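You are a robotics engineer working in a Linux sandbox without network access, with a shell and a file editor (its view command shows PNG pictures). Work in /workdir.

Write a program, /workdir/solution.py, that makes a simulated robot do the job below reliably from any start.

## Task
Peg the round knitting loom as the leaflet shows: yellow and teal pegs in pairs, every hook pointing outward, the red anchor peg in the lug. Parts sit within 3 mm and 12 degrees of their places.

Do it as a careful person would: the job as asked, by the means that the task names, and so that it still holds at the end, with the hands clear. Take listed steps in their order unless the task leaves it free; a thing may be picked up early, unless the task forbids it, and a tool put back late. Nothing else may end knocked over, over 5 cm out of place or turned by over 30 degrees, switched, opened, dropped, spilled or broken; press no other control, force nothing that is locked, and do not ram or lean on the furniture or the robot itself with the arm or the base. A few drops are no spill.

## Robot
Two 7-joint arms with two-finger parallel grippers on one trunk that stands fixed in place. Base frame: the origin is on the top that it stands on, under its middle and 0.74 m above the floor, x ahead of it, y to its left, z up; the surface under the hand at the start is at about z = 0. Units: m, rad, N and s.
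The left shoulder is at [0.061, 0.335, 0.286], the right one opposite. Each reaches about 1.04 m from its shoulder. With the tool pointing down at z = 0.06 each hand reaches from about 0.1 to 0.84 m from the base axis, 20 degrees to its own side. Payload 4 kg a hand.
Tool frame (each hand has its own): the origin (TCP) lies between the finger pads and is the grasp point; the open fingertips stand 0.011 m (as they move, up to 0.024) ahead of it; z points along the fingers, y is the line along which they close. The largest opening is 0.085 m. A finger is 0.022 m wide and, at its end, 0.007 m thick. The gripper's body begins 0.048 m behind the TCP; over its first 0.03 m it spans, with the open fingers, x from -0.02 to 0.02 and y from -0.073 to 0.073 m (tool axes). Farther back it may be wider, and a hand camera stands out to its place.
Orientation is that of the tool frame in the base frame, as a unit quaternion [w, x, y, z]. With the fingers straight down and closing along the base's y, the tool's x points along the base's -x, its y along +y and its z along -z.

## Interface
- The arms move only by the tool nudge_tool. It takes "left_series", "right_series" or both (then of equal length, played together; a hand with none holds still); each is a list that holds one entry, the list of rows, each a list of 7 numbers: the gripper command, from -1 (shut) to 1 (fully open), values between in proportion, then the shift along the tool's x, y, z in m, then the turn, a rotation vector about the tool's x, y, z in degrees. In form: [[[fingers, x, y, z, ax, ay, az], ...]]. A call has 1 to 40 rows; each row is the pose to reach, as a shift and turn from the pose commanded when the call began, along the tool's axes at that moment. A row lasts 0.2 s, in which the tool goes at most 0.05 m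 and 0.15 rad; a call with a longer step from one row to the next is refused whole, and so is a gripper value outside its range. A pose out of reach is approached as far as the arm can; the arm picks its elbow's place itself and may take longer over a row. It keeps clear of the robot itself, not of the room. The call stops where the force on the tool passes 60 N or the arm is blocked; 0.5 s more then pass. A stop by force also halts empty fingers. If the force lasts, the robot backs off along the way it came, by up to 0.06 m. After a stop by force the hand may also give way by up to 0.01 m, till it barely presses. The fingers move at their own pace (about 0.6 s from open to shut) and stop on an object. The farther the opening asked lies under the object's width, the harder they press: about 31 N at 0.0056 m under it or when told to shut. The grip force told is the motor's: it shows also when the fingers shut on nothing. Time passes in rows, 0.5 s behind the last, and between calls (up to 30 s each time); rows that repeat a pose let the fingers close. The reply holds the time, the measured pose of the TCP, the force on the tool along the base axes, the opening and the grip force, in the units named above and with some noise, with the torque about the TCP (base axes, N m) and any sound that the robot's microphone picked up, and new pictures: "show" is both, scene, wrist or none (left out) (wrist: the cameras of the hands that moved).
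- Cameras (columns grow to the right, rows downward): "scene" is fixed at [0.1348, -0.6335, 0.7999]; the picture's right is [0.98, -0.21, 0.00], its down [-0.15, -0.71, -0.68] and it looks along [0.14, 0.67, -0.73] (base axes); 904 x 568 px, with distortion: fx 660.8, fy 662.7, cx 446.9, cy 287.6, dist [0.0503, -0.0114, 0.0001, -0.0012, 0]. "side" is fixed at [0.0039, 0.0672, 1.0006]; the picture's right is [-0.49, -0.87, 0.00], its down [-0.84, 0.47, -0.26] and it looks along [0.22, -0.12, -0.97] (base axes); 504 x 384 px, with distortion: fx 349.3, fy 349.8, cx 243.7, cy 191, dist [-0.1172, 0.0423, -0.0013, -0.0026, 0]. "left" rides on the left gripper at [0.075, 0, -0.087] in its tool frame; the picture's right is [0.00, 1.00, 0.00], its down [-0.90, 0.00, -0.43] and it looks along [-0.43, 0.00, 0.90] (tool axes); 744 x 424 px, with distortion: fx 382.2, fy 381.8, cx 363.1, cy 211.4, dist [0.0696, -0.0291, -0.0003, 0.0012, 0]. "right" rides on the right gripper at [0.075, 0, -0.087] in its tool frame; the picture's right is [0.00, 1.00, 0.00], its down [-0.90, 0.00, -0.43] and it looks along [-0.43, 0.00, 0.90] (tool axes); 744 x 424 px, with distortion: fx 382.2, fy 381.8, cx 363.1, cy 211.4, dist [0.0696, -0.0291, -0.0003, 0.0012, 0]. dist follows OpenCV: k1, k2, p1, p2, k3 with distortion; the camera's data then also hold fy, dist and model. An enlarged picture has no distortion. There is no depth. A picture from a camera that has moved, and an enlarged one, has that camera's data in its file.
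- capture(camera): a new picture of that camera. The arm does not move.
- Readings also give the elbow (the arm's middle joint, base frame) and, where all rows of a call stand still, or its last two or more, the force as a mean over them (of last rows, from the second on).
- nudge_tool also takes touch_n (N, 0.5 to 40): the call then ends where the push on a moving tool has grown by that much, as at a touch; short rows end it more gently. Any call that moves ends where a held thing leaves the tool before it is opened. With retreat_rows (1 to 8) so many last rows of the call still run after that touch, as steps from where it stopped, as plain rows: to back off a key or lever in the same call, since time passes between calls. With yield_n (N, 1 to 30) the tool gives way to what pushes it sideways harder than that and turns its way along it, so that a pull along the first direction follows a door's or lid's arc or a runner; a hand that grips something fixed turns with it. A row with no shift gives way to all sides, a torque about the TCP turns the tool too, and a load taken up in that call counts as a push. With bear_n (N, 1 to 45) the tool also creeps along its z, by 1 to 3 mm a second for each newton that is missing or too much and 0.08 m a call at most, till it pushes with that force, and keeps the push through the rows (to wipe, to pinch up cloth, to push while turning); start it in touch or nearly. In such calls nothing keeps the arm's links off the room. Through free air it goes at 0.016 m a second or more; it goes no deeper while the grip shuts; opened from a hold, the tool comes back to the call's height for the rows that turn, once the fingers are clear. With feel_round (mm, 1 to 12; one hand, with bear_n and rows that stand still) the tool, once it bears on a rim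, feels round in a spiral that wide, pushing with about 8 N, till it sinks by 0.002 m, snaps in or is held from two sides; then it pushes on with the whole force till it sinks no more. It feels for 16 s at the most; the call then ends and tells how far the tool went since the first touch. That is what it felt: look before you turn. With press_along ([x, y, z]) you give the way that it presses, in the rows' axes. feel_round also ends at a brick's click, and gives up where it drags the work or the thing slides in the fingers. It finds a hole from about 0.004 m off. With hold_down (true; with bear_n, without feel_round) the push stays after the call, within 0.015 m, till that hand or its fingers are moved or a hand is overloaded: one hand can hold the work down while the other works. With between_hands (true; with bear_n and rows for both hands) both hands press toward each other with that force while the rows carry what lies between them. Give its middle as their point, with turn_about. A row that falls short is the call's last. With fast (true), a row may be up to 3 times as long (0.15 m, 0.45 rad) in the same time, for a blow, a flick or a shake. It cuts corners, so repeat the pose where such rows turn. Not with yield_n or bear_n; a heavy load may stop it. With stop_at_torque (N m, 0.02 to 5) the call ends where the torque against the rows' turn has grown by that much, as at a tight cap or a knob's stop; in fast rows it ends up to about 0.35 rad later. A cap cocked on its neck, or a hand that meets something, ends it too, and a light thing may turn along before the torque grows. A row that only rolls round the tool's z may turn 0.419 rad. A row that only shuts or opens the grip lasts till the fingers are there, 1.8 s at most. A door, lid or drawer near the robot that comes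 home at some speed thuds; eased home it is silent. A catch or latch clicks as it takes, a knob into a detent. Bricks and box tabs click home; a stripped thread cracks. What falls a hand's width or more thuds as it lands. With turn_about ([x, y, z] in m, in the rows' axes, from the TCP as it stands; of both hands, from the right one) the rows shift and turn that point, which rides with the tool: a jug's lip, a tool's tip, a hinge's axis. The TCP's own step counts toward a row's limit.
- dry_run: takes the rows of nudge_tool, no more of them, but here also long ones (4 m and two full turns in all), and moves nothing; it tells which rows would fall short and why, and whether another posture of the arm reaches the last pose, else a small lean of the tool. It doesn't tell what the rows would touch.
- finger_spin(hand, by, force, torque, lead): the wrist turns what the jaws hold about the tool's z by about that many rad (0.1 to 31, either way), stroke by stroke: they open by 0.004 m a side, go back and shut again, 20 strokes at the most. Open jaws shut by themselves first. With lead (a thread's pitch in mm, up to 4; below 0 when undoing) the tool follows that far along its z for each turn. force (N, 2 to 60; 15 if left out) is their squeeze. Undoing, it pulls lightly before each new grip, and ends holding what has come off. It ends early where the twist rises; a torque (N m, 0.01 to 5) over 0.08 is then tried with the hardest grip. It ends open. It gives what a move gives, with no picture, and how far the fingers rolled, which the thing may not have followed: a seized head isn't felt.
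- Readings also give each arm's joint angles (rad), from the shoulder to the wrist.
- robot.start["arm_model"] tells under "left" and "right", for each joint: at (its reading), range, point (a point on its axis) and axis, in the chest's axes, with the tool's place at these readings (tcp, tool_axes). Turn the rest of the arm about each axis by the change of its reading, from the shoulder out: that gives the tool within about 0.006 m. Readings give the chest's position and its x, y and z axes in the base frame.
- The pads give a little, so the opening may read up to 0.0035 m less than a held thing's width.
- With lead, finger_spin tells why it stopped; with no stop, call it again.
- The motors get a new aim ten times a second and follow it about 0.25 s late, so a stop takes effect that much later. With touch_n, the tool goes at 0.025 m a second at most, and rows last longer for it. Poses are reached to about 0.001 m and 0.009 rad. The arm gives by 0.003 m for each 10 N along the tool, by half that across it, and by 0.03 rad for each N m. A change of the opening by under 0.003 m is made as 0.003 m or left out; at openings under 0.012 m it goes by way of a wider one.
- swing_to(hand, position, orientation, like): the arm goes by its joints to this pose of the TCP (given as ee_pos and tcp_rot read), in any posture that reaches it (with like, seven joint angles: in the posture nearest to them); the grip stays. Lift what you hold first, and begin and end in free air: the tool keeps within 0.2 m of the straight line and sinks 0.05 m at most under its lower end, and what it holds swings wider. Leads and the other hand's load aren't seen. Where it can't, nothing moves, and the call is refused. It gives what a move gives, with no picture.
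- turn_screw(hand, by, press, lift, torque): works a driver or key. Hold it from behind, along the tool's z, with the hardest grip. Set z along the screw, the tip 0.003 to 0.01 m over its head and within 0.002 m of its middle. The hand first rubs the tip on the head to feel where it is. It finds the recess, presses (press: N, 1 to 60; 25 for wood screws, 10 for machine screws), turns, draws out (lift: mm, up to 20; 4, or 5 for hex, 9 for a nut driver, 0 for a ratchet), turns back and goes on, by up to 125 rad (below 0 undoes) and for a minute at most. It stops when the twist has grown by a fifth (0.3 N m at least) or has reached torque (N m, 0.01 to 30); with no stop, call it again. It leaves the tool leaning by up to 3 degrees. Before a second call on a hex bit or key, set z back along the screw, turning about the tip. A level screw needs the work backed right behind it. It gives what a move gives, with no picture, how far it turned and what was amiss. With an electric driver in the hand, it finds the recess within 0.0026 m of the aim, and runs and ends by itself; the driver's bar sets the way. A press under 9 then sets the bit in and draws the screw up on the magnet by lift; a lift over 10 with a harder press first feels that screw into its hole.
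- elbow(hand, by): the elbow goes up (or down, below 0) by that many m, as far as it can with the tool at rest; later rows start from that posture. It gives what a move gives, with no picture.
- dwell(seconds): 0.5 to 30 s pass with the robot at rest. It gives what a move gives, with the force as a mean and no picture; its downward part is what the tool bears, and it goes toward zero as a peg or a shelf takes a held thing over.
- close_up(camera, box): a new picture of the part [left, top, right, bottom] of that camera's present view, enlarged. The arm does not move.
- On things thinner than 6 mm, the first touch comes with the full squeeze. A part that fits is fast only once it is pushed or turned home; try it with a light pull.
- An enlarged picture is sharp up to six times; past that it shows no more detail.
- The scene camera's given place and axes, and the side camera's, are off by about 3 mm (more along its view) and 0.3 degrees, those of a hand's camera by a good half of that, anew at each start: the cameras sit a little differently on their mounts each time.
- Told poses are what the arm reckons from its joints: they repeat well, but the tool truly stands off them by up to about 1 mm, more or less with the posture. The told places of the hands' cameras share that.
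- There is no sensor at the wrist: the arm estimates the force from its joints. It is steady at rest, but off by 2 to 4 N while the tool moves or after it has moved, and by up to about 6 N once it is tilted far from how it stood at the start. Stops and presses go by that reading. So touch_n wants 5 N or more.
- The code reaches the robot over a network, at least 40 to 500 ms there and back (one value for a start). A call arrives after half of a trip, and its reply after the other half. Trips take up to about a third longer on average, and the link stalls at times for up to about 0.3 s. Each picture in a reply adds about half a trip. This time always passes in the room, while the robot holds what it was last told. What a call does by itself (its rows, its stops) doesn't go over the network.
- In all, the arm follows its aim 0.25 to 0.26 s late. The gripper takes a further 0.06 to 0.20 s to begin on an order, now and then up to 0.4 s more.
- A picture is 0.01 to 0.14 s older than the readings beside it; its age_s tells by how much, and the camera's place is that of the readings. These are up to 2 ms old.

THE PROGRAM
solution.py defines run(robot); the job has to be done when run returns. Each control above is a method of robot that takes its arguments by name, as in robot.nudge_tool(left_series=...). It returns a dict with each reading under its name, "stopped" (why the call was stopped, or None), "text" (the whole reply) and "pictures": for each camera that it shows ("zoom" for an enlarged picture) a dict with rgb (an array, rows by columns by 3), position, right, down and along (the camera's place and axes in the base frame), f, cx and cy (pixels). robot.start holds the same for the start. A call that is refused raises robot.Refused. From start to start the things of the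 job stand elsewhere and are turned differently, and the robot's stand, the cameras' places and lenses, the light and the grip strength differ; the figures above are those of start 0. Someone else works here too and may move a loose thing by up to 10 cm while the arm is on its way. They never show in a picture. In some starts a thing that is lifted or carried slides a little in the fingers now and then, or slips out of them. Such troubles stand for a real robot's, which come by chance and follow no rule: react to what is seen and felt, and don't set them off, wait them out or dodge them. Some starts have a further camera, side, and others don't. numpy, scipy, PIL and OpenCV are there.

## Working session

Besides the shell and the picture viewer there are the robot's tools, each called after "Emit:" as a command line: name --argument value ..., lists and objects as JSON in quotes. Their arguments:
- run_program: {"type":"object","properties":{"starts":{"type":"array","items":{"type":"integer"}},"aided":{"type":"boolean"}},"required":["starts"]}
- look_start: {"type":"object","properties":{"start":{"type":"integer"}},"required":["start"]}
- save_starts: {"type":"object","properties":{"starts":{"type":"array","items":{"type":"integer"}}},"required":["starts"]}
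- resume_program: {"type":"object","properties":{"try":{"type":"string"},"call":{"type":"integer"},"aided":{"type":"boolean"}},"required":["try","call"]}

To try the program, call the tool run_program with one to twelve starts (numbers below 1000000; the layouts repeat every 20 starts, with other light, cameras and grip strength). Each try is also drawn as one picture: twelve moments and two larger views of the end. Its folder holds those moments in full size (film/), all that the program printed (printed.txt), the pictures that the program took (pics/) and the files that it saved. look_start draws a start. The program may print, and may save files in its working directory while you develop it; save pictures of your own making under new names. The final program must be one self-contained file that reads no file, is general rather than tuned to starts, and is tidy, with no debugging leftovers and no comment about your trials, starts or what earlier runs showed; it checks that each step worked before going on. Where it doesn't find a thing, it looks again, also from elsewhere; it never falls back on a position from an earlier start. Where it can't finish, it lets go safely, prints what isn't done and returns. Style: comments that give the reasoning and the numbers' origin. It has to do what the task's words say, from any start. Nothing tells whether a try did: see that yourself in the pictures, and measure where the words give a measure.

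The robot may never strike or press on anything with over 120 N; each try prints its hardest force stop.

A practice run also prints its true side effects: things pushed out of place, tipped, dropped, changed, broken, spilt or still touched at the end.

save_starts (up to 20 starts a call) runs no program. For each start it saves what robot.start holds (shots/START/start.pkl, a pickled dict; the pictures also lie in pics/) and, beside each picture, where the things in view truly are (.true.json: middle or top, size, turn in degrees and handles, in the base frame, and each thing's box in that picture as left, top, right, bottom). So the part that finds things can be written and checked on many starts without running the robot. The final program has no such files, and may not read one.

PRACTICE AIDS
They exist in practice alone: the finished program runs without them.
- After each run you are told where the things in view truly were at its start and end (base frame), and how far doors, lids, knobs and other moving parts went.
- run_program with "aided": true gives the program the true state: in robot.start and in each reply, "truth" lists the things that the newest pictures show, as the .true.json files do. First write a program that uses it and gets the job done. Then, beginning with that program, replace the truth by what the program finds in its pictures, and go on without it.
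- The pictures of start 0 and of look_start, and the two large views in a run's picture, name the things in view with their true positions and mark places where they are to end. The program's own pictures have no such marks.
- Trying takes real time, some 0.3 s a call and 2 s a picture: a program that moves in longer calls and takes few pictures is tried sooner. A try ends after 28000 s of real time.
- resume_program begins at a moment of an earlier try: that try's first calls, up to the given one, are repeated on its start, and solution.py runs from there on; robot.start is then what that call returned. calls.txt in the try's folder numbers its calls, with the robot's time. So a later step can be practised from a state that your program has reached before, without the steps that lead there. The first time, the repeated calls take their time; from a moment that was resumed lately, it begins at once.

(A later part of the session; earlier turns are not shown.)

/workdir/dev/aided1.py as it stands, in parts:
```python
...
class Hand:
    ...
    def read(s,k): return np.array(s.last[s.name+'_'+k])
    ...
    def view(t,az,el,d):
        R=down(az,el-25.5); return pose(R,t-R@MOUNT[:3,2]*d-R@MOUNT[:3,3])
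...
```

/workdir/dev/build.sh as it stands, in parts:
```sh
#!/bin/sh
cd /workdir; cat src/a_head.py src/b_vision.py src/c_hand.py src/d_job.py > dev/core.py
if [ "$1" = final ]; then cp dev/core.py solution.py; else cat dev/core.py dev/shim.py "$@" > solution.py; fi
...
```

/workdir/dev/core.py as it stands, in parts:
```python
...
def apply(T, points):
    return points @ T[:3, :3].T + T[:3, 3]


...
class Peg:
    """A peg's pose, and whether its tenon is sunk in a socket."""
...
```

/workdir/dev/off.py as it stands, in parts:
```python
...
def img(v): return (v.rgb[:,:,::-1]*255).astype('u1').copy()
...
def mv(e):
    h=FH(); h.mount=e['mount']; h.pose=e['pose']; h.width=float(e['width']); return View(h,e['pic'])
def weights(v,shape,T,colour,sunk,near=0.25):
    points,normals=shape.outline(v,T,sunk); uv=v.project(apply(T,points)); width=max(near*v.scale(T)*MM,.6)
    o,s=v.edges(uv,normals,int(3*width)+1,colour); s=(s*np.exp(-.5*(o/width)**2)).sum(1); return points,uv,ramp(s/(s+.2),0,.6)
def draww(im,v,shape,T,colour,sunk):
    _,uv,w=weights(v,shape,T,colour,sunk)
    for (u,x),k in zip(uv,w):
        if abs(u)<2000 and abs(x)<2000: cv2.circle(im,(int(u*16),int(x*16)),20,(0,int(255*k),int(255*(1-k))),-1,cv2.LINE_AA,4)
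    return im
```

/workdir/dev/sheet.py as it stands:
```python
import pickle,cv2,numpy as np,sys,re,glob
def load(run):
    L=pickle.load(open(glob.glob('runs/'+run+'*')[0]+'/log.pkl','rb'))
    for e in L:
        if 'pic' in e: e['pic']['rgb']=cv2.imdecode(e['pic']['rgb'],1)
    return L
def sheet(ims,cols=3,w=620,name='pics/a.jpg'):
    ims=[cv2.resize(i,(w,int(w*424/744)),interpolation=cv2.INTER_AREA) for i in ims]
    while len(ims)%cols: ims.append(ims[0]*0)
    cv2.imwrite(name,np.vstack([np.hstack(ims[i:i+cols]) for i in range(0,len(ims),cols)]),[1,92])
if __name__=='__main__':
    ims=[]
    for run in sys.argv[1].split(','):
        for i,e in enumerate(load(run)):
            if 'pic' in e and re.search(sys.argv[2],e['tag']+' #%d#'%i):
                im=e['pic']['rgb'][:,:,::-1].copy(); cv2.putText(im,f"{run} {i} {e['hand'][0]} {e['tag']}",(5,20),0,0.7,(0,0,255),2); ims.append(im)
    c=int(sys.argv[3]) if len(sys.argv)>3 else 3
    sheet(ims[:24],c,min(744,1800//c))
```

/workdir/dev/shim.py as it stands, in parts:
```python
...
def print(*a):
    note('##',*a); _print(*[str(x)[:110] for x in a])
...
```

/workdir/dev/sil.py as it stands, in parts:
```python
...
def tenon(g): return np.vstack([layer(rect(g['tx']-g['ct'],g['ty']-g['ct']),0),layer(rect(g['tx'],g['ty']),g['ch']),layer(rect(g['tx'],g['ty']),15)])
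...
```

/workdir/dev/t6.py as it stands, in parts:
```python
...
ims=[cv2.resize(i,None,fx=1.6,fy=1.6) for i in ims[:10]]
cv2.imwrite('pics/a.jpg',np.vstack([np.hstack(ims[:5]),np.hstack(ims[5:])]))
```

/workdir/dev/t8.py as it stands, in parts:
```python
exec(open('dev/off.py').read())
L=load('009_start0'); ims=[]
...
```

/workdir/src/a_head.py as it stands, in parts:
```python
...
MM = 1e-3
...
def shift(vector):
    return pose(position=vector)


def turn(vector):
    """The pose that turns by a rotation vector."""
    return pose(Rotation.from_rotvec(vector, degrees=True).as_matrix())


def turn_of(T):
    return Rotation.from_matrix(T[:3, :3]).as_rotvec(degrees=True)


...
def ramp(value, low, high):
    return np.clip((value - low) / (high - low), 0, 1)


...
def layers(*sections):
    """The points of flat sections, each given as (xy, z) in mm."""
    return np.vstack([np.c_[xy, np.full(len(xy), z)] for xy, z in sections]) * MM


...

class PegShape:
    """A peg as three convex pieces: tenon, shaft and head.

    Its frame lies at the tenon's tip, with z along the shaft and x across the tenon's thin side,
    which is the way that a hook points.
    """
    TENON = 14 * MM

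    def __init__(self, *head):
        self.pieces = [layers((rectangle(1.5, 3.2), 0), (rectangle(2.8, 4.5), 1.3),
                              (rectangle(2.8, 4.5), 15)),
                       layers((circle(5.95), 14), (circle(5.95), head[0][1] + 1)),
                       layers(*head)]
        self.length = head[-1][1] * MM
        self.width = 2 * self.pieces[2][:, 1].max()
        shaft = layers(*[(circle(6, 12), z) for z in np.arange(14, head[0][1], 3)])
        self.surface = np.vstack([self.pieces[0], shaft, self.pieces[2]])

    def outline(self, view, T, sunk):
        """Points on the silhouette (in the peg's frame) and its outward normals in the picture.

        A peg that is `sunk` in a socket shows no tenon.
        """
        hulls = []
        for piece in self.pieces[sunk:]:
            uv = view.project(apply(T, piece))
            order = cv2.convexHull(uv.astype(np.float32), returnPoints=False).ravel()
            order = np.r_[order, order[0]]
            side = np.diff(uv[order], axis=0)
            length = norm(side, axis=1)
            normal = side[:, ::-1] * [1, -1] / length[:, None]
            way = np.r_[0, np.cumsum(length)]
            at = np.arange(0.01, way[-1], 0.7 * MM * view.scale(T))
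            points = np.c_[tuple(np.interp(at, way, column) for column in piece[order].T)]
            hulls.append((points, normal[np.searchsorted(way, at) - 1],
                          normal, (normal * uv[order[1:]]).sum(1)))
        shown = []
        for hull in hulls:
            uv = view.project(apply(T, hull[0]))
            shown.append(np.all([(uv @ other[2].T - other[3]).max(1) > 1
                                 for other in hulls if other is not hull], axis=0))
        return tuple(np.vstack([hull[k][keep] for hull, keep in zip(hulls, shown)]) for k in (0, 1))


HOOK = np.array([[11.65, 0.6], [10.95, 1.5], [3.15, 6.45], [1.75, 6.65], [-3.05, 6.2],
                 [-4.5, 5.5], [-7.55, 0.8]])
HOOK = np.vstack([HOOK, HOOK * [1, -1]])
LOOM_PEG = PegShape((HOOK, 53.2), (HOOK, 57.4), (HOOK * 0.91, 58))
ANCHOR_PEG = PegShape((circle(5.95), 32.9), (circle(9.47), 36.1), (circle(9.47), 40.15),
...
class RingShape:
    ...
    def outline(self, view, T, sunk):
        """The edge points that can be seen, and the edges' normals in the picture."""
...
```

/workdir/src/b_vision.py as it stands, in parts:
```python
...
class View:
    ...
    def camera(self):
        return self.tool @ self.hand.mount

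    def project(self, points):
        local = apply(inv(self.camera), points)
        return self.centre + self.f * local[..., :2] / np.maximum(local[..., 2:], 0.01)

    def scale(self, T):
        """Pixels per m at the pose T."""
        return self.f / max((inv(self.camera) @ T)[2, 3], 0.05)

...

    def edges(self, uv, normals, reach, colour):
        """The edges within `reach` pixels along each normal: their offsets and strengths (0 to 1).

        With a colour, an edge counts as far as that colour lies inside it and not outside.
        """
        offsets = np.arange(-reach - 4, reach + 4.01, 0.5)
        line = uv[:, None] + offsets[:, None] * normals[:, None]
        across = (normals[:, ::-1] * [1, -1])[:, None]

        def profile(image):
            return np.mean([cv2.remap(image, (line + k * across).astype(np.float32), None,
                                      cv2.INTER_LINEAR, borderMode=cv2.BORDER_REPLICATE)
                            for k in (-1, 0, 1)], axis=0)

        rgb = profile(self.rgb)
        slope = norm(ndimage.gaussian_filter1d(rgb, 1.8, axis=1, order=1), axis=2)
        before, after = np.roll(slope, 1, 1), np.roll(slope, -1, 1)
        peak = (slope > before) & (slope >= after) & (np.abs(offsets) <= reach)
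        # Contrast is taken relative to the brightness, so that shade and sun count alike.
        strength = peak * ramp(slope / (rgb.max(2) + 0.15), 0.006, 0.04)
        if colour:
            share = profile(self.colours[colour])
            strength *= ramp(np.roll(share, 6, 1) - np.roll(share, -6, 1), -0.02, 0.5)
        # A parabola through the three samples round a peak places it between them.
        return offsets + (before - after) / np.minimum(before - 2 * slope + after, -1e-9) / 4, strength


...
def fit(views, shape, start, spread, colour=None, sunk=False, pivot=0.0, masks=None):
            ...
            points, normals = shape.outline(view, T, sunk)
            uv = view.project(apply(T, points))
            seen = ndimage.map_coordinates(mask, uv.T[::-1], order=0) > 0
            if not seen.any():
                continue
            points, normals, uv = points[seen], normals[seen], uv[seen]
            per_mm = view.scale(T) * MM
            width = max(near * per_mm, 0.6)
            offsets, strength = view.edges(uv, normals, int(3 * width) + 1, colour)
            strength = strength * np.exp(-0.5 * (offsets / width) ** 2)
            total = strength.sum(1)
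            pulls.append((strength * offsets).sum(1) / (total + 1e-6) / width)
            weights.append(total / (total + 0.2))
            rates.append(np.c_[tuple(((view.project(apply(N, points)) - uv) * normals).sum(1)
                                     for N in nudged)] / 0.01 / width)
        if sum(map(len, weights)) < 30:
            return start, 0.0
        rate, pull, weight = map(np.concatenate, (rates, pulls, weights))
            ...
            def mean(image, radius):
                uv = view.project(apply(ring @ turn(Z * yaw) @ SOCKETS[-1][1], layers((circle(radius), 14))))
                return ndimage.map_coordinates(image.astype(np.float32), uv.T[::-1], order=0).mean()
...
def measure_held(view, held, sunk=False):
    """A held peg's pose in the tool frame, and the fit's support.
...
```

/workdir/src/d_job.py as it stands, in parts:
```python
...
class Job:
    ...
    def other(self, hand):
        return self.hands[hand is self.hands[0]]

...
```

```bash
cd /workdir && ls runs/010_start3 runs/010_start3/film; grep -n -v -E "remeasure|  ring|seated" runs/010_start3/notes.txt | cut -c1-170 | head -150
```

```text
runs/010_start3:
calls.txt
film
film.png
log.pkl
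notes.txt
pics
printed.txt
solution.py

runs/010_start3/film:
00_0s.png
01_46s.png
02_73s.png
03_110s.png
04_140s.png
05_196s.png
06_246s.png
07_344s.png
08_426s.png
09_594s.png
10_701s.png
11_794s.png
1:calib right [312.  -29.9  31.   -0. ] [ 0.6 -0.8  0. ]
2:calib left [311.4 -29.5  31.   -0.1] [ 1.9  1.5 -1.9]
3:survey [('y', 0, 265, -179), ('y', 0, -265, -180), ('y', 0, -220, -180), ('y', -70, 265, 179), ('y', -70, 175, -180), ('y', -70, -220, -180), ('t', -70, 220, -180), ('t
4:plan 0.2s ('left', 'yellow', array([311.2, 235. ,  42. ]), 'grip', array([ 0.,  0., 58.]), 25, 180, 'socket', 8) t=80
6:  #15 held 0.92 [ 0.2  0.1 -0.  -0.1 -0.5  0.2] w 12.8 truth-est [ 0.6 -0.   0. ] tilt 1/0 yaw 2
7:  #16 held 0.91 [-0.2  0.1  0.3  0.2 -0.2  1.3] w 12.8 truth-est [ 0.8 -0.2 -0.3] tilt 0/0 yaw 0
9:  #17 held 0.89 [-0.2  0.1 -0.1  0.1  0.8 -0.6] w 12.8 truth-est [ 0.2 -0.4 -0.5] tilt 0/0 yaw 1
10:  push True lag [ 0.  -0.   0.6]
13:plan 0.2s ('left', 'yellow', array([241.3, 235. ,  42. ]), 'grip', array([ 0.,  0., 58.]), 25, 180, 'socket', 5) t=108
15:  #20 held 0.85 [-0.6 -0.   0.4 -0.4  0.  -1.1] w 12.8 truth-est [-0.4 -0.3 -0.3] tilt 1/0 yaw 0
16:  #21 held 0.83 [-0.5  0.1 -0.1  0.2  1.3  0.6] w 12.8 truth-est [ 0.2 -0.2  0. ] tilt 0/1 yaw 0
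18:  #22 held 0.83 [-0.2  0.1  0.1  0.1  0.   0.1] w 12.8 truth-est [ 0.2 -0.6 -0.1] tilt 1/0 yaw 0
19:  push True lag [-0.1 -0.3  0. ]
22:plan 0.1s ('left', 'yellow', array([241.3, 145.1,  42. ]), 'grip', array([ 0.,  0., 58.]), 25, 180, 'socket', 0) t=139
24:  #25 held 0.88 [ 0.1  0.3 -0.1 -0.3  0.1  0.5] w 12.8 truth-est [ 0.9 -0.2  0.4] tilt 0/0 yaw 0
25:  #26 held 0.85 [-0.2  0.   0.1  0.1  0.3 -0.7] w 12.8 truth-est [0.6 0.8 0.3] tilt 0/0 yaw 1
27:  #27 held 0.85 [-0.3 -0.  -0.  -0.   0.6  0.1] w 12.8 truth-est [ 0.1  0.5 -0.3] tilt 1/0 yaw 0
28:  push True lag [ 0.4 -0.2  0.2]
31:plan 0.1s ('right', 'yellow', array([ 311.7, -294.9,   41.6]), 'grip', array([ 0.,  0., 58.]), 25, 180, 'socket', 4) t=169
33:  #30 held 0.83 [ 0.4 -0.1 -0.7 -0.1 -0.  -0.7] w 12.8 truth-est [ 0.5 -0.5  0.3] tilt 0/0 yaw 0
34:  #31 held 0.86 [ 3.   0.1 -2.8  0.3 -3.7 -1.1] w 12.8 truth-est [-0.6  0.8  2.8] tilt 0/3 yaw 2
36:  push False lag [ 1.6 -1.4  8.3]
37:  #32 held 0.84 [-0.7 -0.2  2.8 -0.2 -2.  -3.7] w 12.8 truth-est [0.3 0.9 4.8] tilt 7/1 yaw 7
39:  push False lag [ 2.5 -1.1  9.1]
40:  #33 held 0.86 [-7.  -0.4  7.5 -0.1 12.   6.2] w 12.8 truth-est [ 0.7 -0.2  0.4] tilt 12/11 yaw 1
41:## set aside
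43:  stray [ 440. -126.   21.] (array([ 446.6, -129.4,   37.9]), 0, False) 2.3s
44:plan 0.1s ('right', 'yellow', array([ 311.9, -249.7,   41.6]), 'grip', array([ 0.,  0., 58.]), 25, 180, 'socket', 4) t=242
46:  #41 held 0.85 [ 0.2 -0.1 -0.6 -0.2  0.5 -0.2] w 12.8 truth-est [ 0.5 -0.   0.5] tilt 0/0 yaw 1
47:  #42 held 0.86 [ 3.6  0.2 -3.3  0.5 -4.4 -0.7] w 12.8 truth-est [-0.4  1.7  3.3] tilt 0/4 yaw 1
49:  push False lag [ 1.8 -0.4  7.8]
50:  #43 held 0.84 [-1.1 -0.   4.5 -0.2 -3.   1.4] w 12.8 truth-est [ 1.3 -0.3  3.9] tilt 7/3 yaw 1
52:  push False lag [ 2.3 -1.4  7.1]
53:  #44 held 0.89 [-5.4  0.1  6.5  0.1 10.   0.1] w 12.8 truth-est [ 1.  -0.2  1.5] tilt 14/9 yaw 2
54:## set aside
56:  stray [482.  74.  21.] (array([472.6,  72.7,  17.7]), 81, False) 1.5s
57:plan 0.2s None t=316
58:  handover plan 0.5s (array([-0.4, -0.8, -0.5]), array([ 0.,  0., 63.]), 25, 180)
59:plan 5.4s ('left', 'yellow', array([472.6,  72.7,  17.7]), 'grip', array([-21.,   0.,  10.]), 90, 1, 'socket', None) t=316
61:  #50 held 0.85 [ 3.9  0.8  2.5  0.9 -2.2 -0.5] w 12.0 truth-est [-1.5  0.3  1.8] tilt 81/80 yaw 7
62:  handover plan 0.5s (array([-0.4, -0.7, -0.5]), array([ 0.,  0., 63.]), 25, 180)
63:  #51 held 0.85 [ 1.8 -0.2  0.8 -0.3 -1.  -5.7] w 12.0 truth-est [ 2.   3.2 -0.4] tilt 31/28 yaw 11
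65:  #53 held 0.87 [-5.   0.7 -2.9  1.3  6.5  4.1] w 13.2 truth-est [ 0.5 -0.1  2.8] tilt 31/27 yaw 0
66:  #54 held 0.87 [ 0.6 -0.1 -0.6 -0.3 -2.2  0. ] w 13.2 truth-est [0.2 1.  3.6] tilt 3/2 yaw 0
67:  #55 held 0.89 [ 2.6 -0.3 -2.3 -0.4 -3.3 -0. ] w 13.2 truth-est [-0.1  2.   5.2] tilt 5/3 yaw 1
69:  push False lag [ 2.2 -0.4  9.1]
70:  #56 held 0.88 [-2.6 -0.6  2.6 -0.6  1.9  0.3] w 13.2 truth-est [1.  0.6 5. ] tilt 11/2 yaw 0
72:  push False lag [ 2.2 -1.1  9. ]
73:  #57 held 0.90 [-6.4  0.1  5.3 -0.2 10.5 -6.1] w 12.8 truth-est [0.7 0.8 1.6] tilt 13/10 yaw 5
75:  push False lag [0.1 0.5 3.5]
76:  #58 held 0.90 [ 1.   0.2 -0.1  0.2 -1.   1.7] w 12.8 truth-est [-1.   1.6  1.9] tilt 2/1 yaw 3
78:  #59 held 0.92 [-0.3  0.6 -0.5  0.4  7.6 -4.6] w 12.8 truth-est [-2.4  3.   3. ] tilt 1/7 yaw 7
79:  push True lag [-0.6  0.2 -1. ]
82:plan 0.1s ('right', 'yellow', array([ 241.6, -249.5,   41.8]), 'grip', array([ 0.,  0., 58.]), 25, 180, 'socket', 1) t=411
84:  #62 held 0.92 [ 0.3  0.1  0.  -0.   0.7 -0.1] w 12.8 truth-est [0.8 0.1 0.7] tilt 0/0 yaw 0
85:  #63 held 0.89 [ 0.2 -0.  -0.1 -0.1 -0.3 -0.9] w 12.8 truth-est [0.3 0.  0.7] tilt 1/0 yaw 0
87:  #64 held 0.88 [-0.6 -0.1  0.1 -0.1  0.7  0.1] w 12.8 truth-est [ 0.9 -0.2  0.7] tilt 1/0 yaw 0
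88:  push True lag [-0.3  0.1  0.3]
91:plan 0.0s ('right', 'yellow', array([ 446.6, -129.4,   37.9]), 'grip', array([ 0.,  0., 58.]), 0, 180, 'socket', 9) t=438
93:  #67 held 0.68 [-1.4 -0.2 -0.4 -0.1  3.6 -0. ] w 12.8 truth-est [ 0.1 -0.1  0.8] tilt 3/3 yaw -1
94:  #68 held 0.65 [-1.7 -0.2  3.3 -0.8 -2.9 -2.5] w 12.8 truth-est [-0.4  2.5 -1.7] tilt 0/2 yaw 0
96:  #69 held 0.66 [-1.   0.3 -1.   0.6  2.6  0.4] w 12.8 truth-est [-0.3  1.8 -1.5] tilt 4/2 yaw 0
97:  push True lag [ 0.4 -0.1  2.2]
100:plan 0.2s ('right', 'teal', array([ 241.6, -294.8,   41.7]), 'grip', array([ 0.,  0., 58.]), 25, 180, 'socket', 3) t=470
102:  #72 held 0.95 [-0.6  0.3  0.6  0.7 -1.5  1.7] w 12.8 truth-est [ 0.7 -1.  -0.3] tilt 1/1 yaw -2
103:  #73 held 0.95 [ 0.2  0.  -0.2  0.   0.2  0.1] w 12.8 truth-est [ 0.6 -0.1  0.6] tilt 1/0 yaw -1
105:  #74 held 0.96 [-0.1 -0.2  0.4 -0.3 -1.1 -0. ] w 12.8 truth-est [ 0.  -1.  -0.4] tilt 1/0 yaw -2
106:  push True lag [-0.3 -0.1  0.2]
109:plan 0.1s ('right', 'teal', array([ 312. , -204.5,   41.6]), 'grip', array([ 0.,  0., 58.]), 25, 180, 'socket', 2) t=499
111:  #77 held 0.84 [-0.3  0.2  0.3  0.8 -0.5  2.4] w 12.8 truth-est [ 0.1 -0.4  0.5] tilt 0/1 yaw -1
112:  #78 held 0.82 [-1.5  0.   1.7 -0.2  0.4 -0.8] w 12.8 truth-est [-0.5 -1.8 -1.5] tilt 1/0 yaw 0
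114:  #79 held 0.84 [ 0.7 -0.2 -0.6 -0.3 -2.1  0. ] w 12.8 truth-est [-0.5 -1.4 -0.9] tilt 1/1 yaw 0
115:  push True lag [-0.1  0.3  1.8]
118:plan 0.1s ('right', 'teal', array([ 241.9, -204.5,   41.8]), 'grip', array([ 0.,  0., 58.]), 25, 180, 'socket', 11) t=526
120:  #82 held 0.94 [-0.7  0.4  1.2  0.7 -2.1  2.5] w 12.8 truth-est [-1.4  0.2 -0.4] tilt 0/2 yaw -2
121:  #83 held 0.96 [-0.1 -0.   0.1 -0.1 -0.6 -0.7] w 12.8 truth-est [-2.4  0.3 -0.6] tilt 2/0 yaw -2
123:  #84 held 0.96 [ 0.5 -0.2  0.4 -0.3 -2.  -0.3] w 12.8 truth-est [-2.4  1.  -1.3] tilt 3/1 yaw -1
124:  push True lag [0.5 0.2 0.8]
127:plan 0.1s ('left', 'teal', array([241.4, 190. ,  42. ]), 'grip', array([ 0.,  0., 58.]), 25, 180, 'socket', 10) t=549
129:  #87 held 0.84 [-0.7  0.4  1.1  0.5 -1.7  1.4] w 12.8 truth-est [-0.5  1.  -0.5] tilt 0/1 yaw -1
130:  #88 held 0.91 [ 0.  -0.   0.  -0.1 -0.7 -0.5] w 12.8 truth-est [-0.7  1.1 -0.8] tilt 2/0 yaw 0
132:  #89 held 0.89 [ 0.5 -0.1  0.3 -0.1 -1.5 -0.7] w 12.8 truth-est [-1.   1.9 -1.6] tilt 3/1 yaw 0
133:  push True lag [ 0.4 -0.4  1.3]
136:plan 0.1s ('left', 'teal', array([311.3, 190. ,  41.8]), 'grip', array([ 0.,  0., 58.]), 12, 180, 'socket', 7) t=579
138:  #92 held 0.95 [-1.   0.3  1.6  0.1 -1.9  1.4] w 12.8 truth-est [ 2.   0.8 -1.5] tilt 1/2 yaw -1
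139:  #93 held 0.96 [-0.  -0.   0.1 -0.  -0.4 -0.2] w 12.8 truth-est [ 2.1  0.7 -1.8] tilt 1/0 yaw 0
141:  #94 held 0.96 [ 0.3  0.2 -0.   0.1 -0.4 -0.1] w 12.8 truth-est [ 1.   0.1 -1.6] tilt 1/0 yaw 0
142:  push True lag [-0.3 -0.1  0.3]
145:plan 0.0s ('left', 'teal', array([311.3, 145.1,  42. ]), 'grip', array([ 0.,  0., 58.]), 25, 180, 'socket', 6) t=605
147:## Setback: stopped in row 16 (left hand): the held thing left the tool; the commanded pose is now the measured one
149:  stray [380.  58.  21.] (array([377.9,  64.9,  15.4]), 88, False) 1.7s
150:plan 0.1s None t=642
151:  handover plan 0.5s (array([ 0.3, -0.4, -0.9]), array([ 0.,  0., 63.]), 25, 180)
152:plan 7.9s ('left', 'teal', array([377.9,  64.9,  15.4]), 'grip', array([18.1, 10.7, 10. ]), 90, -153, 'socket', None) t=642
154:  #102 held 0.84 [-0.4  0.7  0.1  0.9  0.5 -4. ] w 12.0 truth-est [ 0.1  0.2 -0.1] tilt 89/89 yaw 88
155:  handover plan 0.5s (array([ 0.2, -0.4, -0.9]), array([ 0.,  0., 63.]), 25, 180)
156:  #103 held 0.83 [-0.7 -0.8  0.6 -0.5  0.4  0.3] w 12.0 truth-est [-0.7  0.9  0.7] tilt 60/59 yaw 34
158:  #105 held 0.85 [ 0.3  0.5 -0.6  0.7 -1.   1.5] w 13.2 truth-est [0.1 1.9 1. ] tilt 60/62 yaw 36
159:  #106 held 0.87 [ 0.4 -0.2 -0.8 -0.2  1.4  1. ] w 13.2 truth-est [0.7 0.7 0.9] tilt 2/1 yaw 0
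160:  #107 held 0.89 [-0.4  0.   0.1  0.1  0.3  1.2] w 13.2 truth-est [0.8 0.3 0.1] tilt 1/0 yaw 0
162:  #108 held 0.87 [-0.1 -0.1  0.1 -0.2 -0.2  0.5] w 13.2 truth-est [0.1 0.2 0.3] tilt 0/0 yaw -1
163:  push True lag [-0.1  0.1  0.2]
167:  stray [420. -54.  21.] (array([425.7, -46.8,  29.8]), 0, False) 2.3s
168:plan 0.4s ('left', 'red', array([425.7, -46.8,  29.8]), 'grip', array([ 0.,  0., 42.]), 0, 180, 'socket', 12) t=738
170:  #115 held 0.84 [ 0.3 -0.2 -0.1 -1.2 -0.3 -0.4] w 18.4 truth-est [0.4 0.1 0.1] tilt 1/1 yaw 0
171:  #116 held 0.83 [ 0.  -0.  -0.2 -0.1  0.2 -0.1] w 18.4 truth-est [ 0.   0.4 -0.2] tilt 0/0 yaw 0
173:  #117 held 0.82 [-0.5  0.1  1.4  0.4 -1.4 -0.9] w 18.4 truth-est [ 0.2  0.1 -0.9] tilt 0/1 yaw 1
174:  push True lag [ 0.1 -0.1  0.9]
190:## Done: all 13 pegs are seen in their sockets.
191:cpu 81
```

View /workdir/runs/010_start3/film.png

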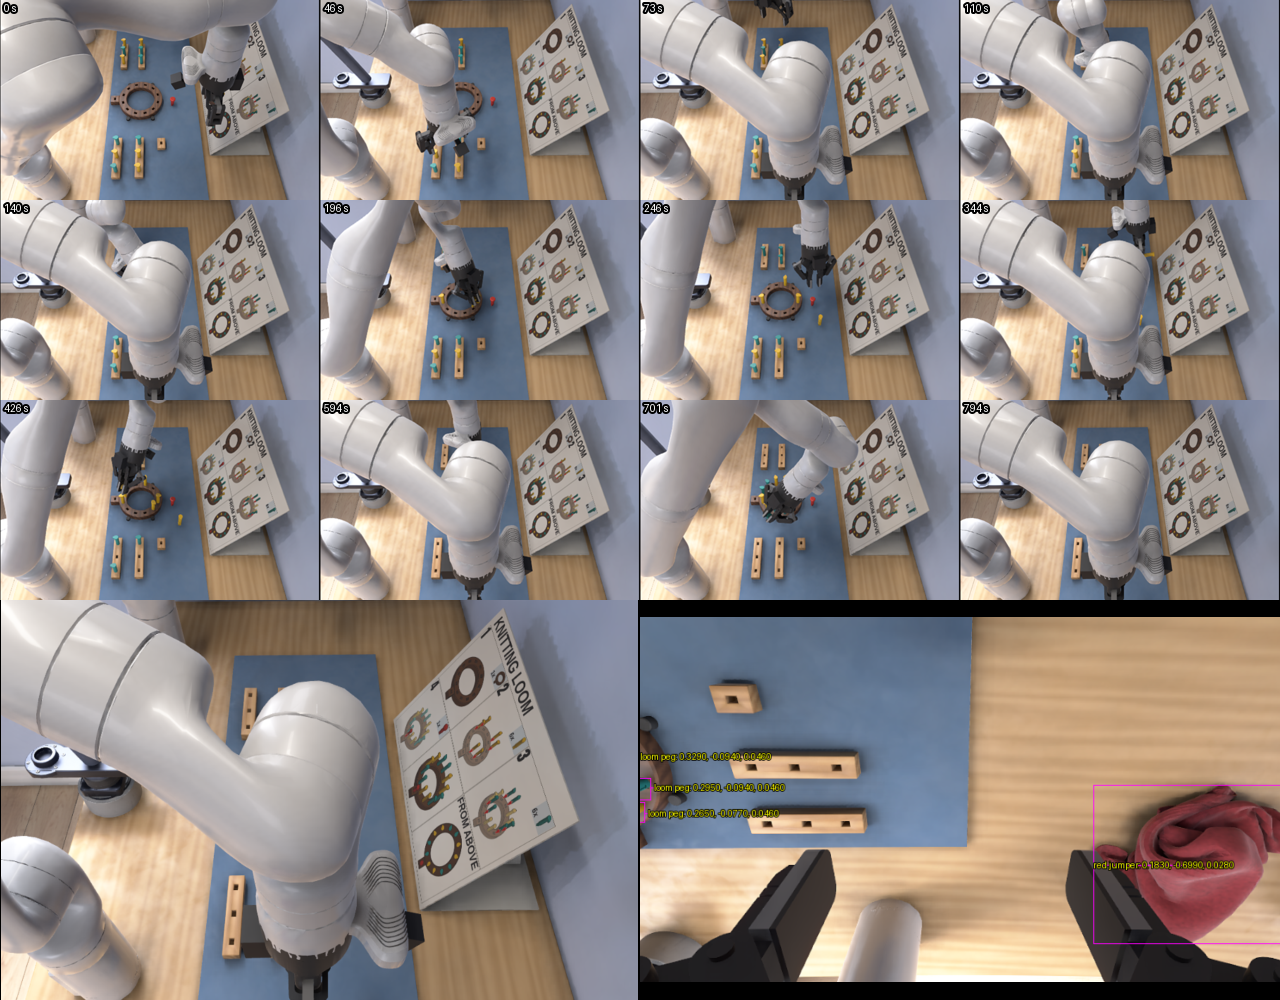

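```bash
cd /workdir && cat > dev/t9.py <<'EOF'
exec(open('dev/off.py').read())
L=load(sys.argv[1]); ims=[]
for i in map(int,sys.argv[2].split(',')):
    e=L[i]; v=mv(e); c,T=e['held']; p=Peg(c,T); sunk='push' in e['tag']; T2,s=measure_held(v,p,sunk)
    def crop(im): return cv2.resize(im[:,186:558],None,fx=1.2,fy=1.2)
    ims+=[crop(img(v)),crop(draww(img(v),v,p.shape,v.tool@T2,c,sunk)),crop(cv2.cvtColor((v.colours[c]*255).astype('u1'),cv2.COLOR_GRAY2BGR))]
    cv2.putText(ims[-1],'%d %.2f'%(i,s),(5,20),0,.7,(0,0,255),2)
while len(ims)%6: ims.append(ims[0]*0)
im=np.vstack([np.hstack(ims[i:i+6]) for i in range(0,len(ims),6)]); cv2.imwrite('pics/a.jpg',cv2.resize(im,None,fx=.75,fy=.75,interpolation=cv2.INTER_AREA))
EOF
python3 dev/t9.py 010_start3 30,31,32,55,67,68
```

```text
(no output)
```

View /workdir/pics/a.jpg

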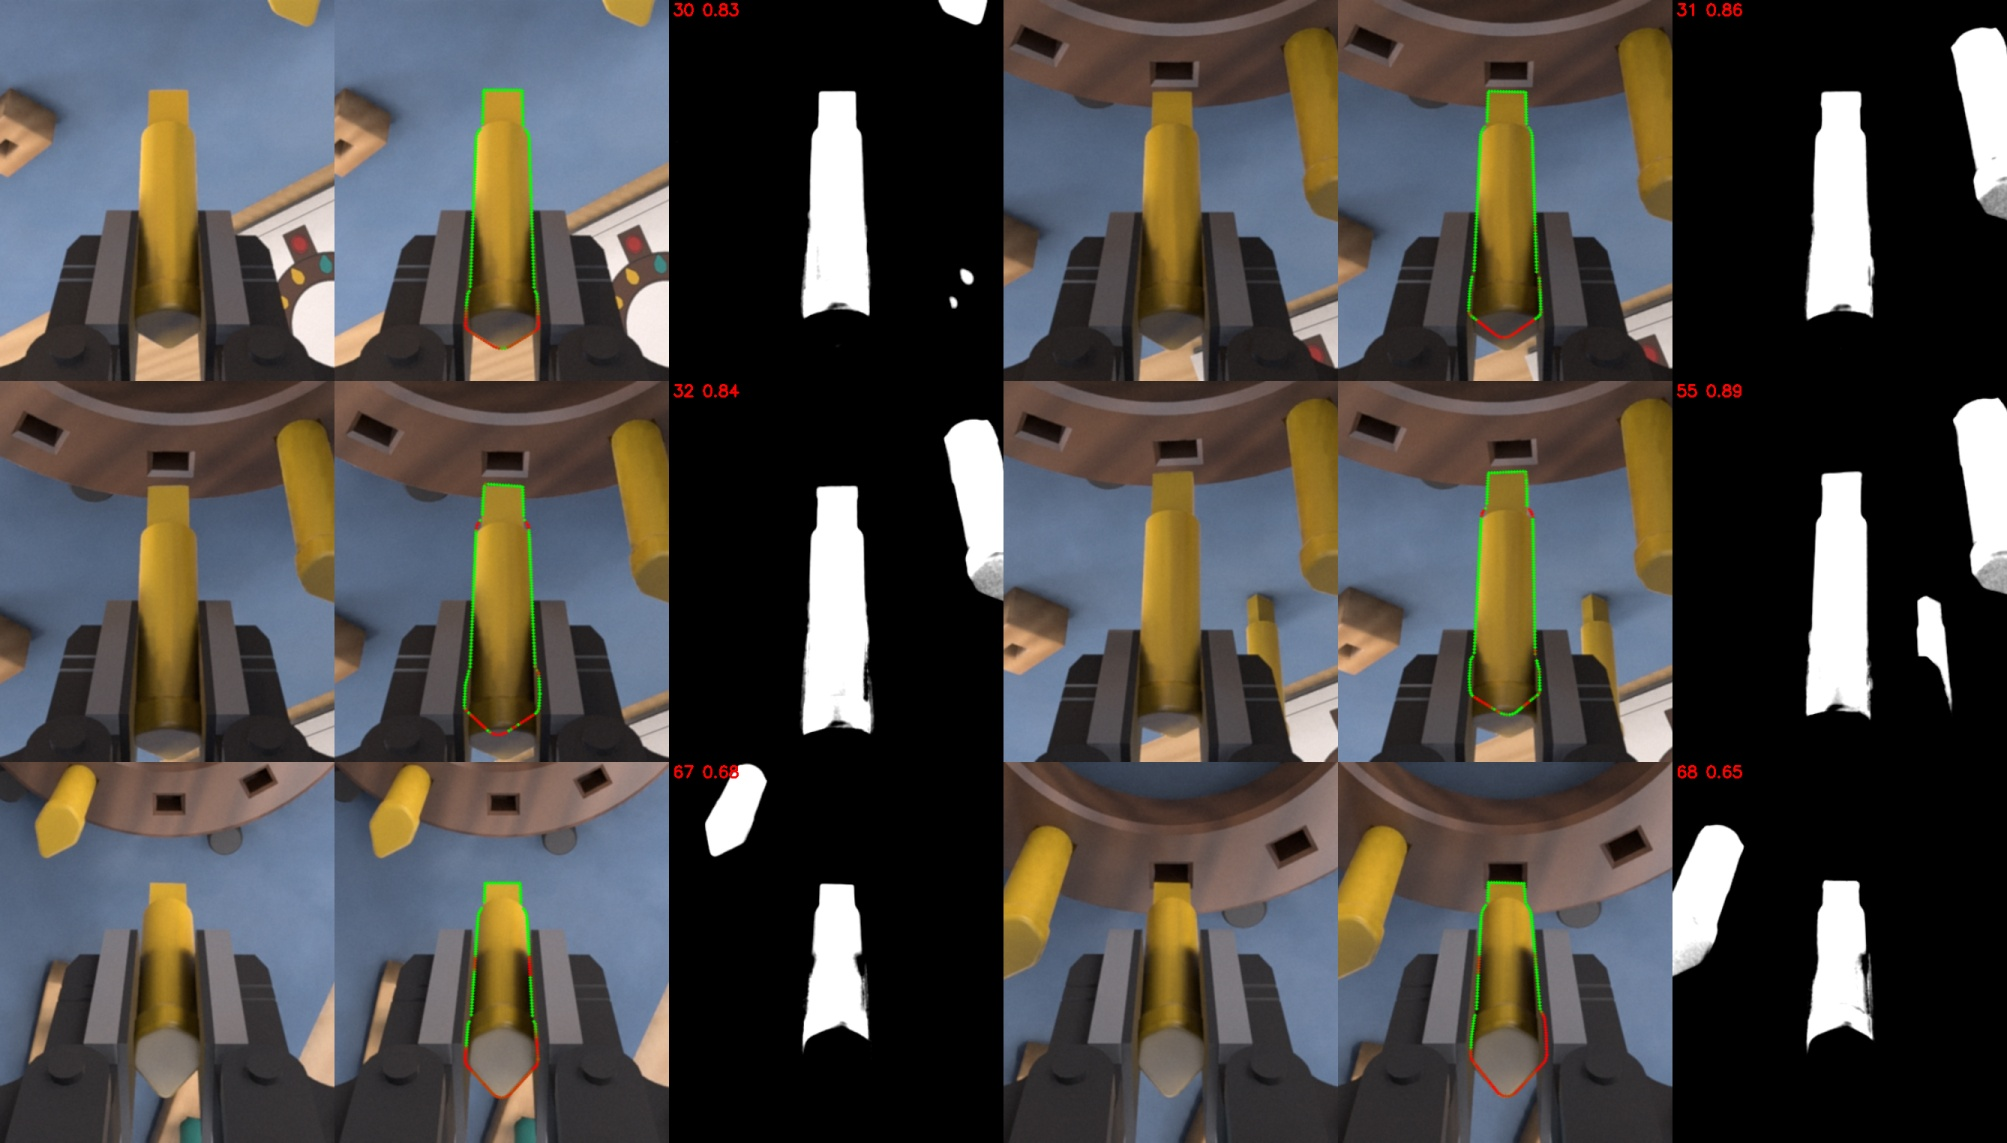

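```bash
cd /workdir && python3 - <<'EOF'
exec(open('dev/off.py').read())
L=load('010_start3')
for i in (30,33,50,103):
    e=L[i]; c,T=e['held']; m=apply(e['pose']@T,Z*.029)
    print(i,min([t for t in e['truth'] if 'peg' in t['name']],key=lambda t:norm(t['centre']-m)))
EOF
for r in 0 1 2; do grep -E "held|push" runs/010_start$r/notes.txt | awk '/held/{print $3}' | sort -n | head -3 | tr '\n' ' '; echo; done; grep -B3 -A4 "push False" runs/010_start0/notes.txt | cut -c1-150; grep -h stray runs/010_*/notes.txt; tail -18 runs/010_start2/notes.txt | cut -c1-150
```

```text
30 {'name': 'loom peg', 'centre': [0.359, -0.077, 0.131], 'size': [0.013, 0.019, 0.058], 'yaw': 45.0, 'tilt': 0, 'foot_top_z': [0.102, 0.16]}
33 {'name': 'loom peg', 'centre': [0.358, -0.076, 0.075], 'size': [0.013, 0.019, 0.058], 'yaw': 53.0, 'tilt': 12, 'foot_top_z': [0.044, 0.105]}
50 {'name': 'loom peg', 'centre': [0.474, 0.073, 0.14], 'size': [0.013, 0.019, 0.058], 'yaw': 93.0, 'tilt': 81, 'foot_top_z': [0.126, 0.154]}
103 {'name': 'loom peg', 'centre': [0.374, -0.023, 0.233], 'size': [0.013, 0.019, 0.058], 'yaw': -169.0, 'tilt': 60, 'foot_top_z': [0.208, 0.257]}
0.72 0.79 0.81 
0.73 0.82 0.84 
0.78 0.80 0.81 
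  #65 held 0.87 [ 0.2  0.  -0.2  0.8  0.7  1.2] w 12.8 truth-est [-0.9 -0.6  0.1] tilt 1/1 yaw -1
  #66 held 0.88 [-0.5  0.   0.4  0.1 -0.9  0.4] w 12.8 truth-est [ 0.7 -0.4 -0. ] tilt 1/0 yaw -1
  ring [ 0.9  0.5  0.3  0.  -0.   0.1]
  push False lag [-0.5 -0.3  3.3]
  #67 held 0.87 [ 0.  -0.1 -0.1 -0.1  0.4 -0.2] w 12.8 truth-est [-0.6 -0.5 -0.3] tilt 1/0 yaw -1
  ring [ 1.5  0.6  0.5  0.  -0.   0.1]
  #68 held 0.84 [-0.1  0.  -0.1 -0.1  0.4 -1.1] w 12.8 truth-est [-0.7 -0.8 -0.2] tilt 1/0 yaw 0
  push True lag [-0.2 -0.1  0.8]
  stray [ 444. -272.   21.] (array([ 442.5, -258.5,   29.9]), 0, False) 1.6s
  stray [ 414. -332.   21.] (array([ 410.2, -321.2,   29.8]), 0, False) 1.8s
  stray [436.  -8.  21.] (array([440. ,  -1.9,  29.8]), 0, False) 1.7s
  stray [ 440. -126.   21.] (array([ 446.6, -129.4,   37.9]), 0, False) 2.3s
  stray [482.  74.  21.] (array([472.6,  72.7,  17.7]), 81, False) 1.5s
  stray [380.  58.  21.] (array([377.9,  64.9,  15.4]), 88, False) 1.7s
  stray [420. -54.  21.] (array([425.7, -46.8,  29.8]), 0, False) 2.3s
  push True lag [-0.4  0.3 -0.2]
  ring [-0.7 -0.4  0.2  0.  -0.  -0.2]
  seated [-0.2 -0.  -0.2 -0.   0.7  2. ] truth-est [-0.  -0.1  0.2] tilt 0/0 yaw -3
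  #83 remeasure yellow 0.80 [-0.4 -0.2 -0.2  0.1  0.1  0.5] truth-est [0.1 0.1 0.4] tilt 0/0 yaw 0
  #83 remeasure yellow 0.92 [-0.1 -0.7 -0.4  0.1  0.6  0.3] truth-est [-0.2 -0.2  0.6] tilt 0/0 yaw 0
  #83 remeasure yellow 0.96 [-0.2 -0.5 -1.  -0.1  1.2  0.6] truth-est [-0.1 -0.1  0.4] tilt 0/0 yaw 0
  #83 remeasure yellow 0.67 [ 0.1 -0.1  0.7  0.3 -0.8  2. ] truth-est [-0.2 -0.5  0.1] tilt 0/0 yaw -2
  #83 remeasure yellow 0.67 [ 0.   0.1  0.2  0.3  0.2 -0.5] truth-est [-0.1 -0.2  0.2] tilt 0/0 yaw 0
  #83 remeasure yellow 0.96 [-0.1 -0.7 -0.2  0.3  0.4 -1. ] truth-est [ 0.3 -0.4  0.5] tilt 0/0 yaw 0
  #83 remeasure teal 0.88 [-0.3 -0.8  0.9 -0.6 -0.6 -0.8] truth-est [-0.2 -0.4  0.3] tilt 0/0 yaw 0
  #83 remeasure teal 0.95 [-0.2 -0.5  0.4 -0.2 -0.2 -3.1] truth-est [ 0.1 -0.3  0.7] tilt 0/0 yaw 1
  #83 remeasure teal 0.91 [ 0.1  0.3  0.   0.6 -0.4  2.6] truth-est [-0.4  0.6  0.3] tilt 0/0 yaw -2
  #83 remeasure teal 0.95 [-0.5  0.3 -0.2  0.3  0.   1.8] truth-est [-0.3  0.2  0.8] tilt 0/0 yaw 0
  #83 remeasure teal 0.97 [-0.6 -0.6 -0.3  0.3  0.3  0.8] truth-est [-0.  -0.4  0.8] tilt 0/0 yaw -1
  #83 remeasure teal 0.99 [-0.9 -0.4 -0.2  0.1  1.  -0.1] truth-est [0.2 0.2 0.8] tilt 0/0 yaw 0
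  #83 remeasure red 0.98 [ 0.1 -0.1 -0.1 -0.3 -0.5  1.9] truth-est [-0.1 -0.1  0.3] tilt 0/0 yaw -5
## Done: all 13 pegs are seen in their sockets.
cpu 41
```

```bash
cd /workdir && cat > dev/sub.py <<'EOF'
A='src/a_head.py'; V='src/b_vision.py'; H='src/c_hand.py'; J='src/d_job.py'
def sub(f,a,b):
    s=open(f).read(); assert s.count(a)==1,(f,s.count(a),a); open(f,'w').write(s.replace(a,b))
def between(f,a,b,new):
    s=open(f).read(); i=s.index(a); j=s.index(b,i) if b else len(s); open(f,'w').write(s[:i]+new+s[j:])
EOF
cat > dev/t10.py <<'EOF'
exec(open('dev/off.py').read())
from multiprocessing import Pool
def one(run):
    L=load(run); out=[]; rng=np.random.default_rng(0); last=None
    for i,e in enumerate(L):
        if not e['tag'].startswith('see_held/insert'): continue
        first=not L[i-1]['tag'].startswith('see_held')
        c,T=e['held']; v=mv(e)
        if first: T0=T if L[i-1]['tag'].startswith('pick') else None; n=0
        n+=1
        if T0 is None or n>2: continue
        p=Peg(c,T0); T1,s=measure_held(v,p)
        def tip(A,B): d=(v.tool@A)[:3,3]-(v.tool@B)[:3,3]; h=v.tool[:3,0]*[1,1,0]; h/=norm(h); return np.array([d@h,d@np.cross(Z,h),d[2]])*1e3
        S=shift([rng.uniform(-6,6)*MM,0,rng.uniform(-6,6)*MM])@turn(Y*rng.uniform(-14,14))
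        T2,s2=measure_held(v,Peg(c,S@T0))
        out.append((run,i,c[0],s,*tip(T1,T0),turn_of(T1@inv(T0))[1],s2,*tip(T2,T0),turn_of(T2@inv(T0))[1]))
    return out
if __name__=='__main__':
    runs=sys.argv[1].split(',') if len(sys.argv)>1 else ['010_start0','010_start1','010_start2','010_start3']
    O=sum(Pool(2).map(one,runs),[]); a=np.array([o[3:] for o in O])
    print('n',len(a)); print('mean',a.mean(0)); print('sd  ',a.std(0)); print('min ',a.min(0)); print('max ',a.max(0))
    for o in O:
        if abs(o[4])>1.5 or abs(o[9])>2: print(o[:3],np.array(o[3:]))
EOF
time python3 dev/t10.py
python3 - <<'EOF'
exec(open('dev/sub.py').read())
between(A,'    def outline(self, view, T, sunk):\n        """Points on the silhouette','\n\nHOOK =','''    def outline(self, view, T, sunk):
        """Points on the peg's visible edges (in its frame), and their outward normals in the picture.

        These are the silhouette and the near border of the top face, which tells the hook's way and
        the peg's slant. A peg that is `sunk` in a socket shows no tenon.
        """
        *hulls, top = (self.hull(view, T, piece) for piece in self.pieces[sunk:] + [self.top])
        edges = []
        for hull in hulls:
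            uv = view.project(apply(T, hull.points))
            shown = np.all([other.distance(uv) > 1 for other in hulls if other is not hull], axis=0)
            edges.append((hull.points[shown], hull.normals[shown]))
        if apply(inv(T), view.camera[:3, 3])[2] > self.length + 20 * MM:
            inside = hulls[-1].distance(view.project(apply(T, top.points))) < -MM * view.scale(T)
            edges.append((top.points[inside], top.normals[inside]))
        return map(np.vstack, zip(*edges))
''')
sub(A,'self.hull(view, T, piece)','Hull(view, T, piece)')
sub(A,'''class PegShape:''','''class Hull:
    """A convex piece's outline in a picture: points 0.7 mm apart, and their outward normals there."""

    def __init__(self, view, T, piece):
        uv = view.project(apply(T, piece))
        order = cv2.convexHull(uv.astype(np.float32), returnPoints=False).ravel()
        order = np.r_[order, order[0]]
        sides = np.diff(uv[order], axis=0)
        way = np.r_[0, np.cumsum(norm(sides, axis=1))]
        at = np.arange(0.01, way[-1], 0.7 * MM * view.scale(T))
        self.outward = sides[:, ::-1] * [1, -1] / norm(sides, axis=1)[:, None]
        self.offsets = (self.outward * uv[order[1:]]).sum(1)
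        self.points = np.c_[tuple(np.interp(at, way, column) for column in piece[order].T)]
        self.normals = self.outward[np.searchsorted(way, at) - 1]

    def distance(self, uv):
        """How many pixels these points lie outside the outline; below 0 inside it."""
        return (uv @ self.outward.T - self.offsets).max(1)


class PegShape:''')
sub(A,'''        self.length = head[-1][1] * MM
''','''        self.top, self.length = layers(head[-1]), head[-1][1] * MM
''')
sub(A,'(HOOK * 0.91, 58)','(HOOK * 0.94, 58)')
sub(V,'def edges(self, uv, normals, reach, colour):','def edges(self, uv, normals, reach, colour, least):')
sub(V,'''With a colour, an edge counts as far as that colour lies inside it and not outside.
''','''With a colour, an edge counts as far as that colour lies inside it and not outside, but
        by `least` in any case.
''')
sub(V,'''            strength *= ramp(np.roll(share, 6, 1) - np.roll(share, -6, 1), -0.02, 0.5)''','''            fall = np.roll(share, 6, 1) - np.roll(share, -6, 1)
            strength *= np.maximum(ramp(fall, -0.02, 0.5), least)''')
sub(V,'''            offsets, strength = view.edges(uv, normals, int(3 * width) + 1, colour)
''','''            # A peg's flat top is glossy, and may show the grey of the hand instead of its colour.
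            least = 0.6 * (points[:, 2:] > shape.length - 2 * MM) if colour else 0
            offsets, strength = view.edges(uv, normals, int(3 * width) + 1, colour, least)
''')
sub('dev/off.py','int(3*width)+1,colour)','int(3*width)+1,colour,.6*(points[:,2:]>shape.length-.002))')
EOF
time python3 dev/t10.py; python3 dev/t9.py 010_start3 30,31,32,55,67,68,115,72
```

```text
n 104
mean [ 0.89  0.06 -0.14  0.01 -0.27  0.89 -0.44 -0.13 -0.46 -0.92]
sd   [0.06 0.95 0.32 1.33 1.21 0.06 1.69 0.32 1.87 2.25]
min  [  0.66  -5.33  -1.47 -11.25  -5.62   0.67  -7.67  -1.48 -11.11 -10.52]
max  [0.99 3.49 0.59 1.96 3.94 0.99 3.76 0.56 2.95 4.05]
('010_start0', 16, 'y') [0.86 1.42 0.11 1.1  0.41 0.85 2.76 0.15 2.08 3.4 ]
('010_start0', 20, 'y') [ 0.87  0.26 -0.31  0.11  0.31  0.84 -3.04 -0.28 -2.98 -4.14]
('010_start0', 40, 'y') [ 0.92  3.49 -1.47  0.65  3.94  0.94  3.76 -1.48  1.06  2.24]
('010_start0', 41, 'y') [ 0.95  3.32 -1.46  0.36  2.59  0.95  3.44 -1.46  0.51  1.98]
('010_start0', 51, 't') [  0.84   0.65  -0.28   1.39  -1.18   0.84  -7.67  -0.18  -6.39 -10.52]
('010_start0', 65, 't') [ 0.87 -0.2  -0.01 -0.18  0.67  0.88 -4.23  0.01 -3.9  -5.35]
('010_start2', 20, 'y') [ 0.82 -0.06 -0.34 -0.67  0.9   0.79 -4.78 -0.34 -4.97 -6.03]
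('010_start2', 21, 'y') [ 0.79 -0.2  -0.47 -0.94  1.87  0.76 -4.32 -0.38 -4.52 -4.96]
('010_start2', 41, 'y') [ 0.81  0.44 -0.27 -0.17  1.25  0.82 -2.84 -0.31 -2.93 -3.85]
('010_start2', 60, 't') [ 0.87  1.31 -0.23  1.51  0.6   0.88  2.77 -0.14  2.95  2.56]
('010_start3', 20, 'y') [ 0.85  0.65  0.02  0.44  0.02  0.84 -2.88  0.   -2.74 -5.71]
('010_start3', 21, 'y') [ 0.83  1.12 -0.05  0.33  1.4   0.79 -3.59  0.05 -3.65 -7.11]
('010_start3', 30, 'y') [ 0.83 -0.41  0.08 -0.74  0.    0.86 -3.92  0.08 -3.85 -5.31]
('010_start3', 31, 'y') [ 0.86 -3.49 -0.01 -3.68 -3.42  0.85 -4.24  0.06 -4.32 -5.42]
('010_start3', 41, 'y') [ 0.85 -0.18  0.05 -0.56  0.47  0.85 -4.11 -0.06 -4.14 -4.54]
('010_start3', 42, 'y') [ 0.83  0.2  -0.06 -0.3   0.23  0.85 -2.62 -0.12 -2.8  -3.84]
('010_start3', 68, 'y') [  0.66  -5.33   0.59 -11.25  -5.62   0.67  -5.21   0.56 -11.11  -5.03]
('010_start3', 78, 't') [ 0.83  1.74 -0.19  1.96 -0.11  0.85 -3.53  0.02 -3.02 -5.92]
n 104
mean [ 0.94 -0.22 -0.13 -0.39  0.62  0.94 -0.26 -0.13 -0.43  0.59]
sd   [0.04 0.68 0.32 0.52 0.9  0.04 0.72 0.32 0.57 0.95]
min  [ 0.81 -1.21 -1.46 -1.66 -1.47  0.81 -1.22 -1.49 -1.68 -1.59]
max  [0.99 3.27 0.4  1.72 4.41 0.99 3.44 0.39 1.73 4.27]
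('010_start0', 40, 'y') [ 0.96  3.27 -1.46  0.36  4.41  0.97  3.44 -1.49  0.57  3.81]
('010_start0', 41, 'y') [ 0.96  3.04 -1.46  0.01  3.52  0.97  3.2  -1.49  0.14  3.32]
('010_start3', 68, 'y') [ 0.82  1.52  0.36 -0.36  3.74  0.81  1.49  0.35 -0.42  3.77]
real	1m30.067s
user	2m47.626s
sys	0m0.515s

real	1m13.824s
user	2m12.259s
sys	0m0.339s
```

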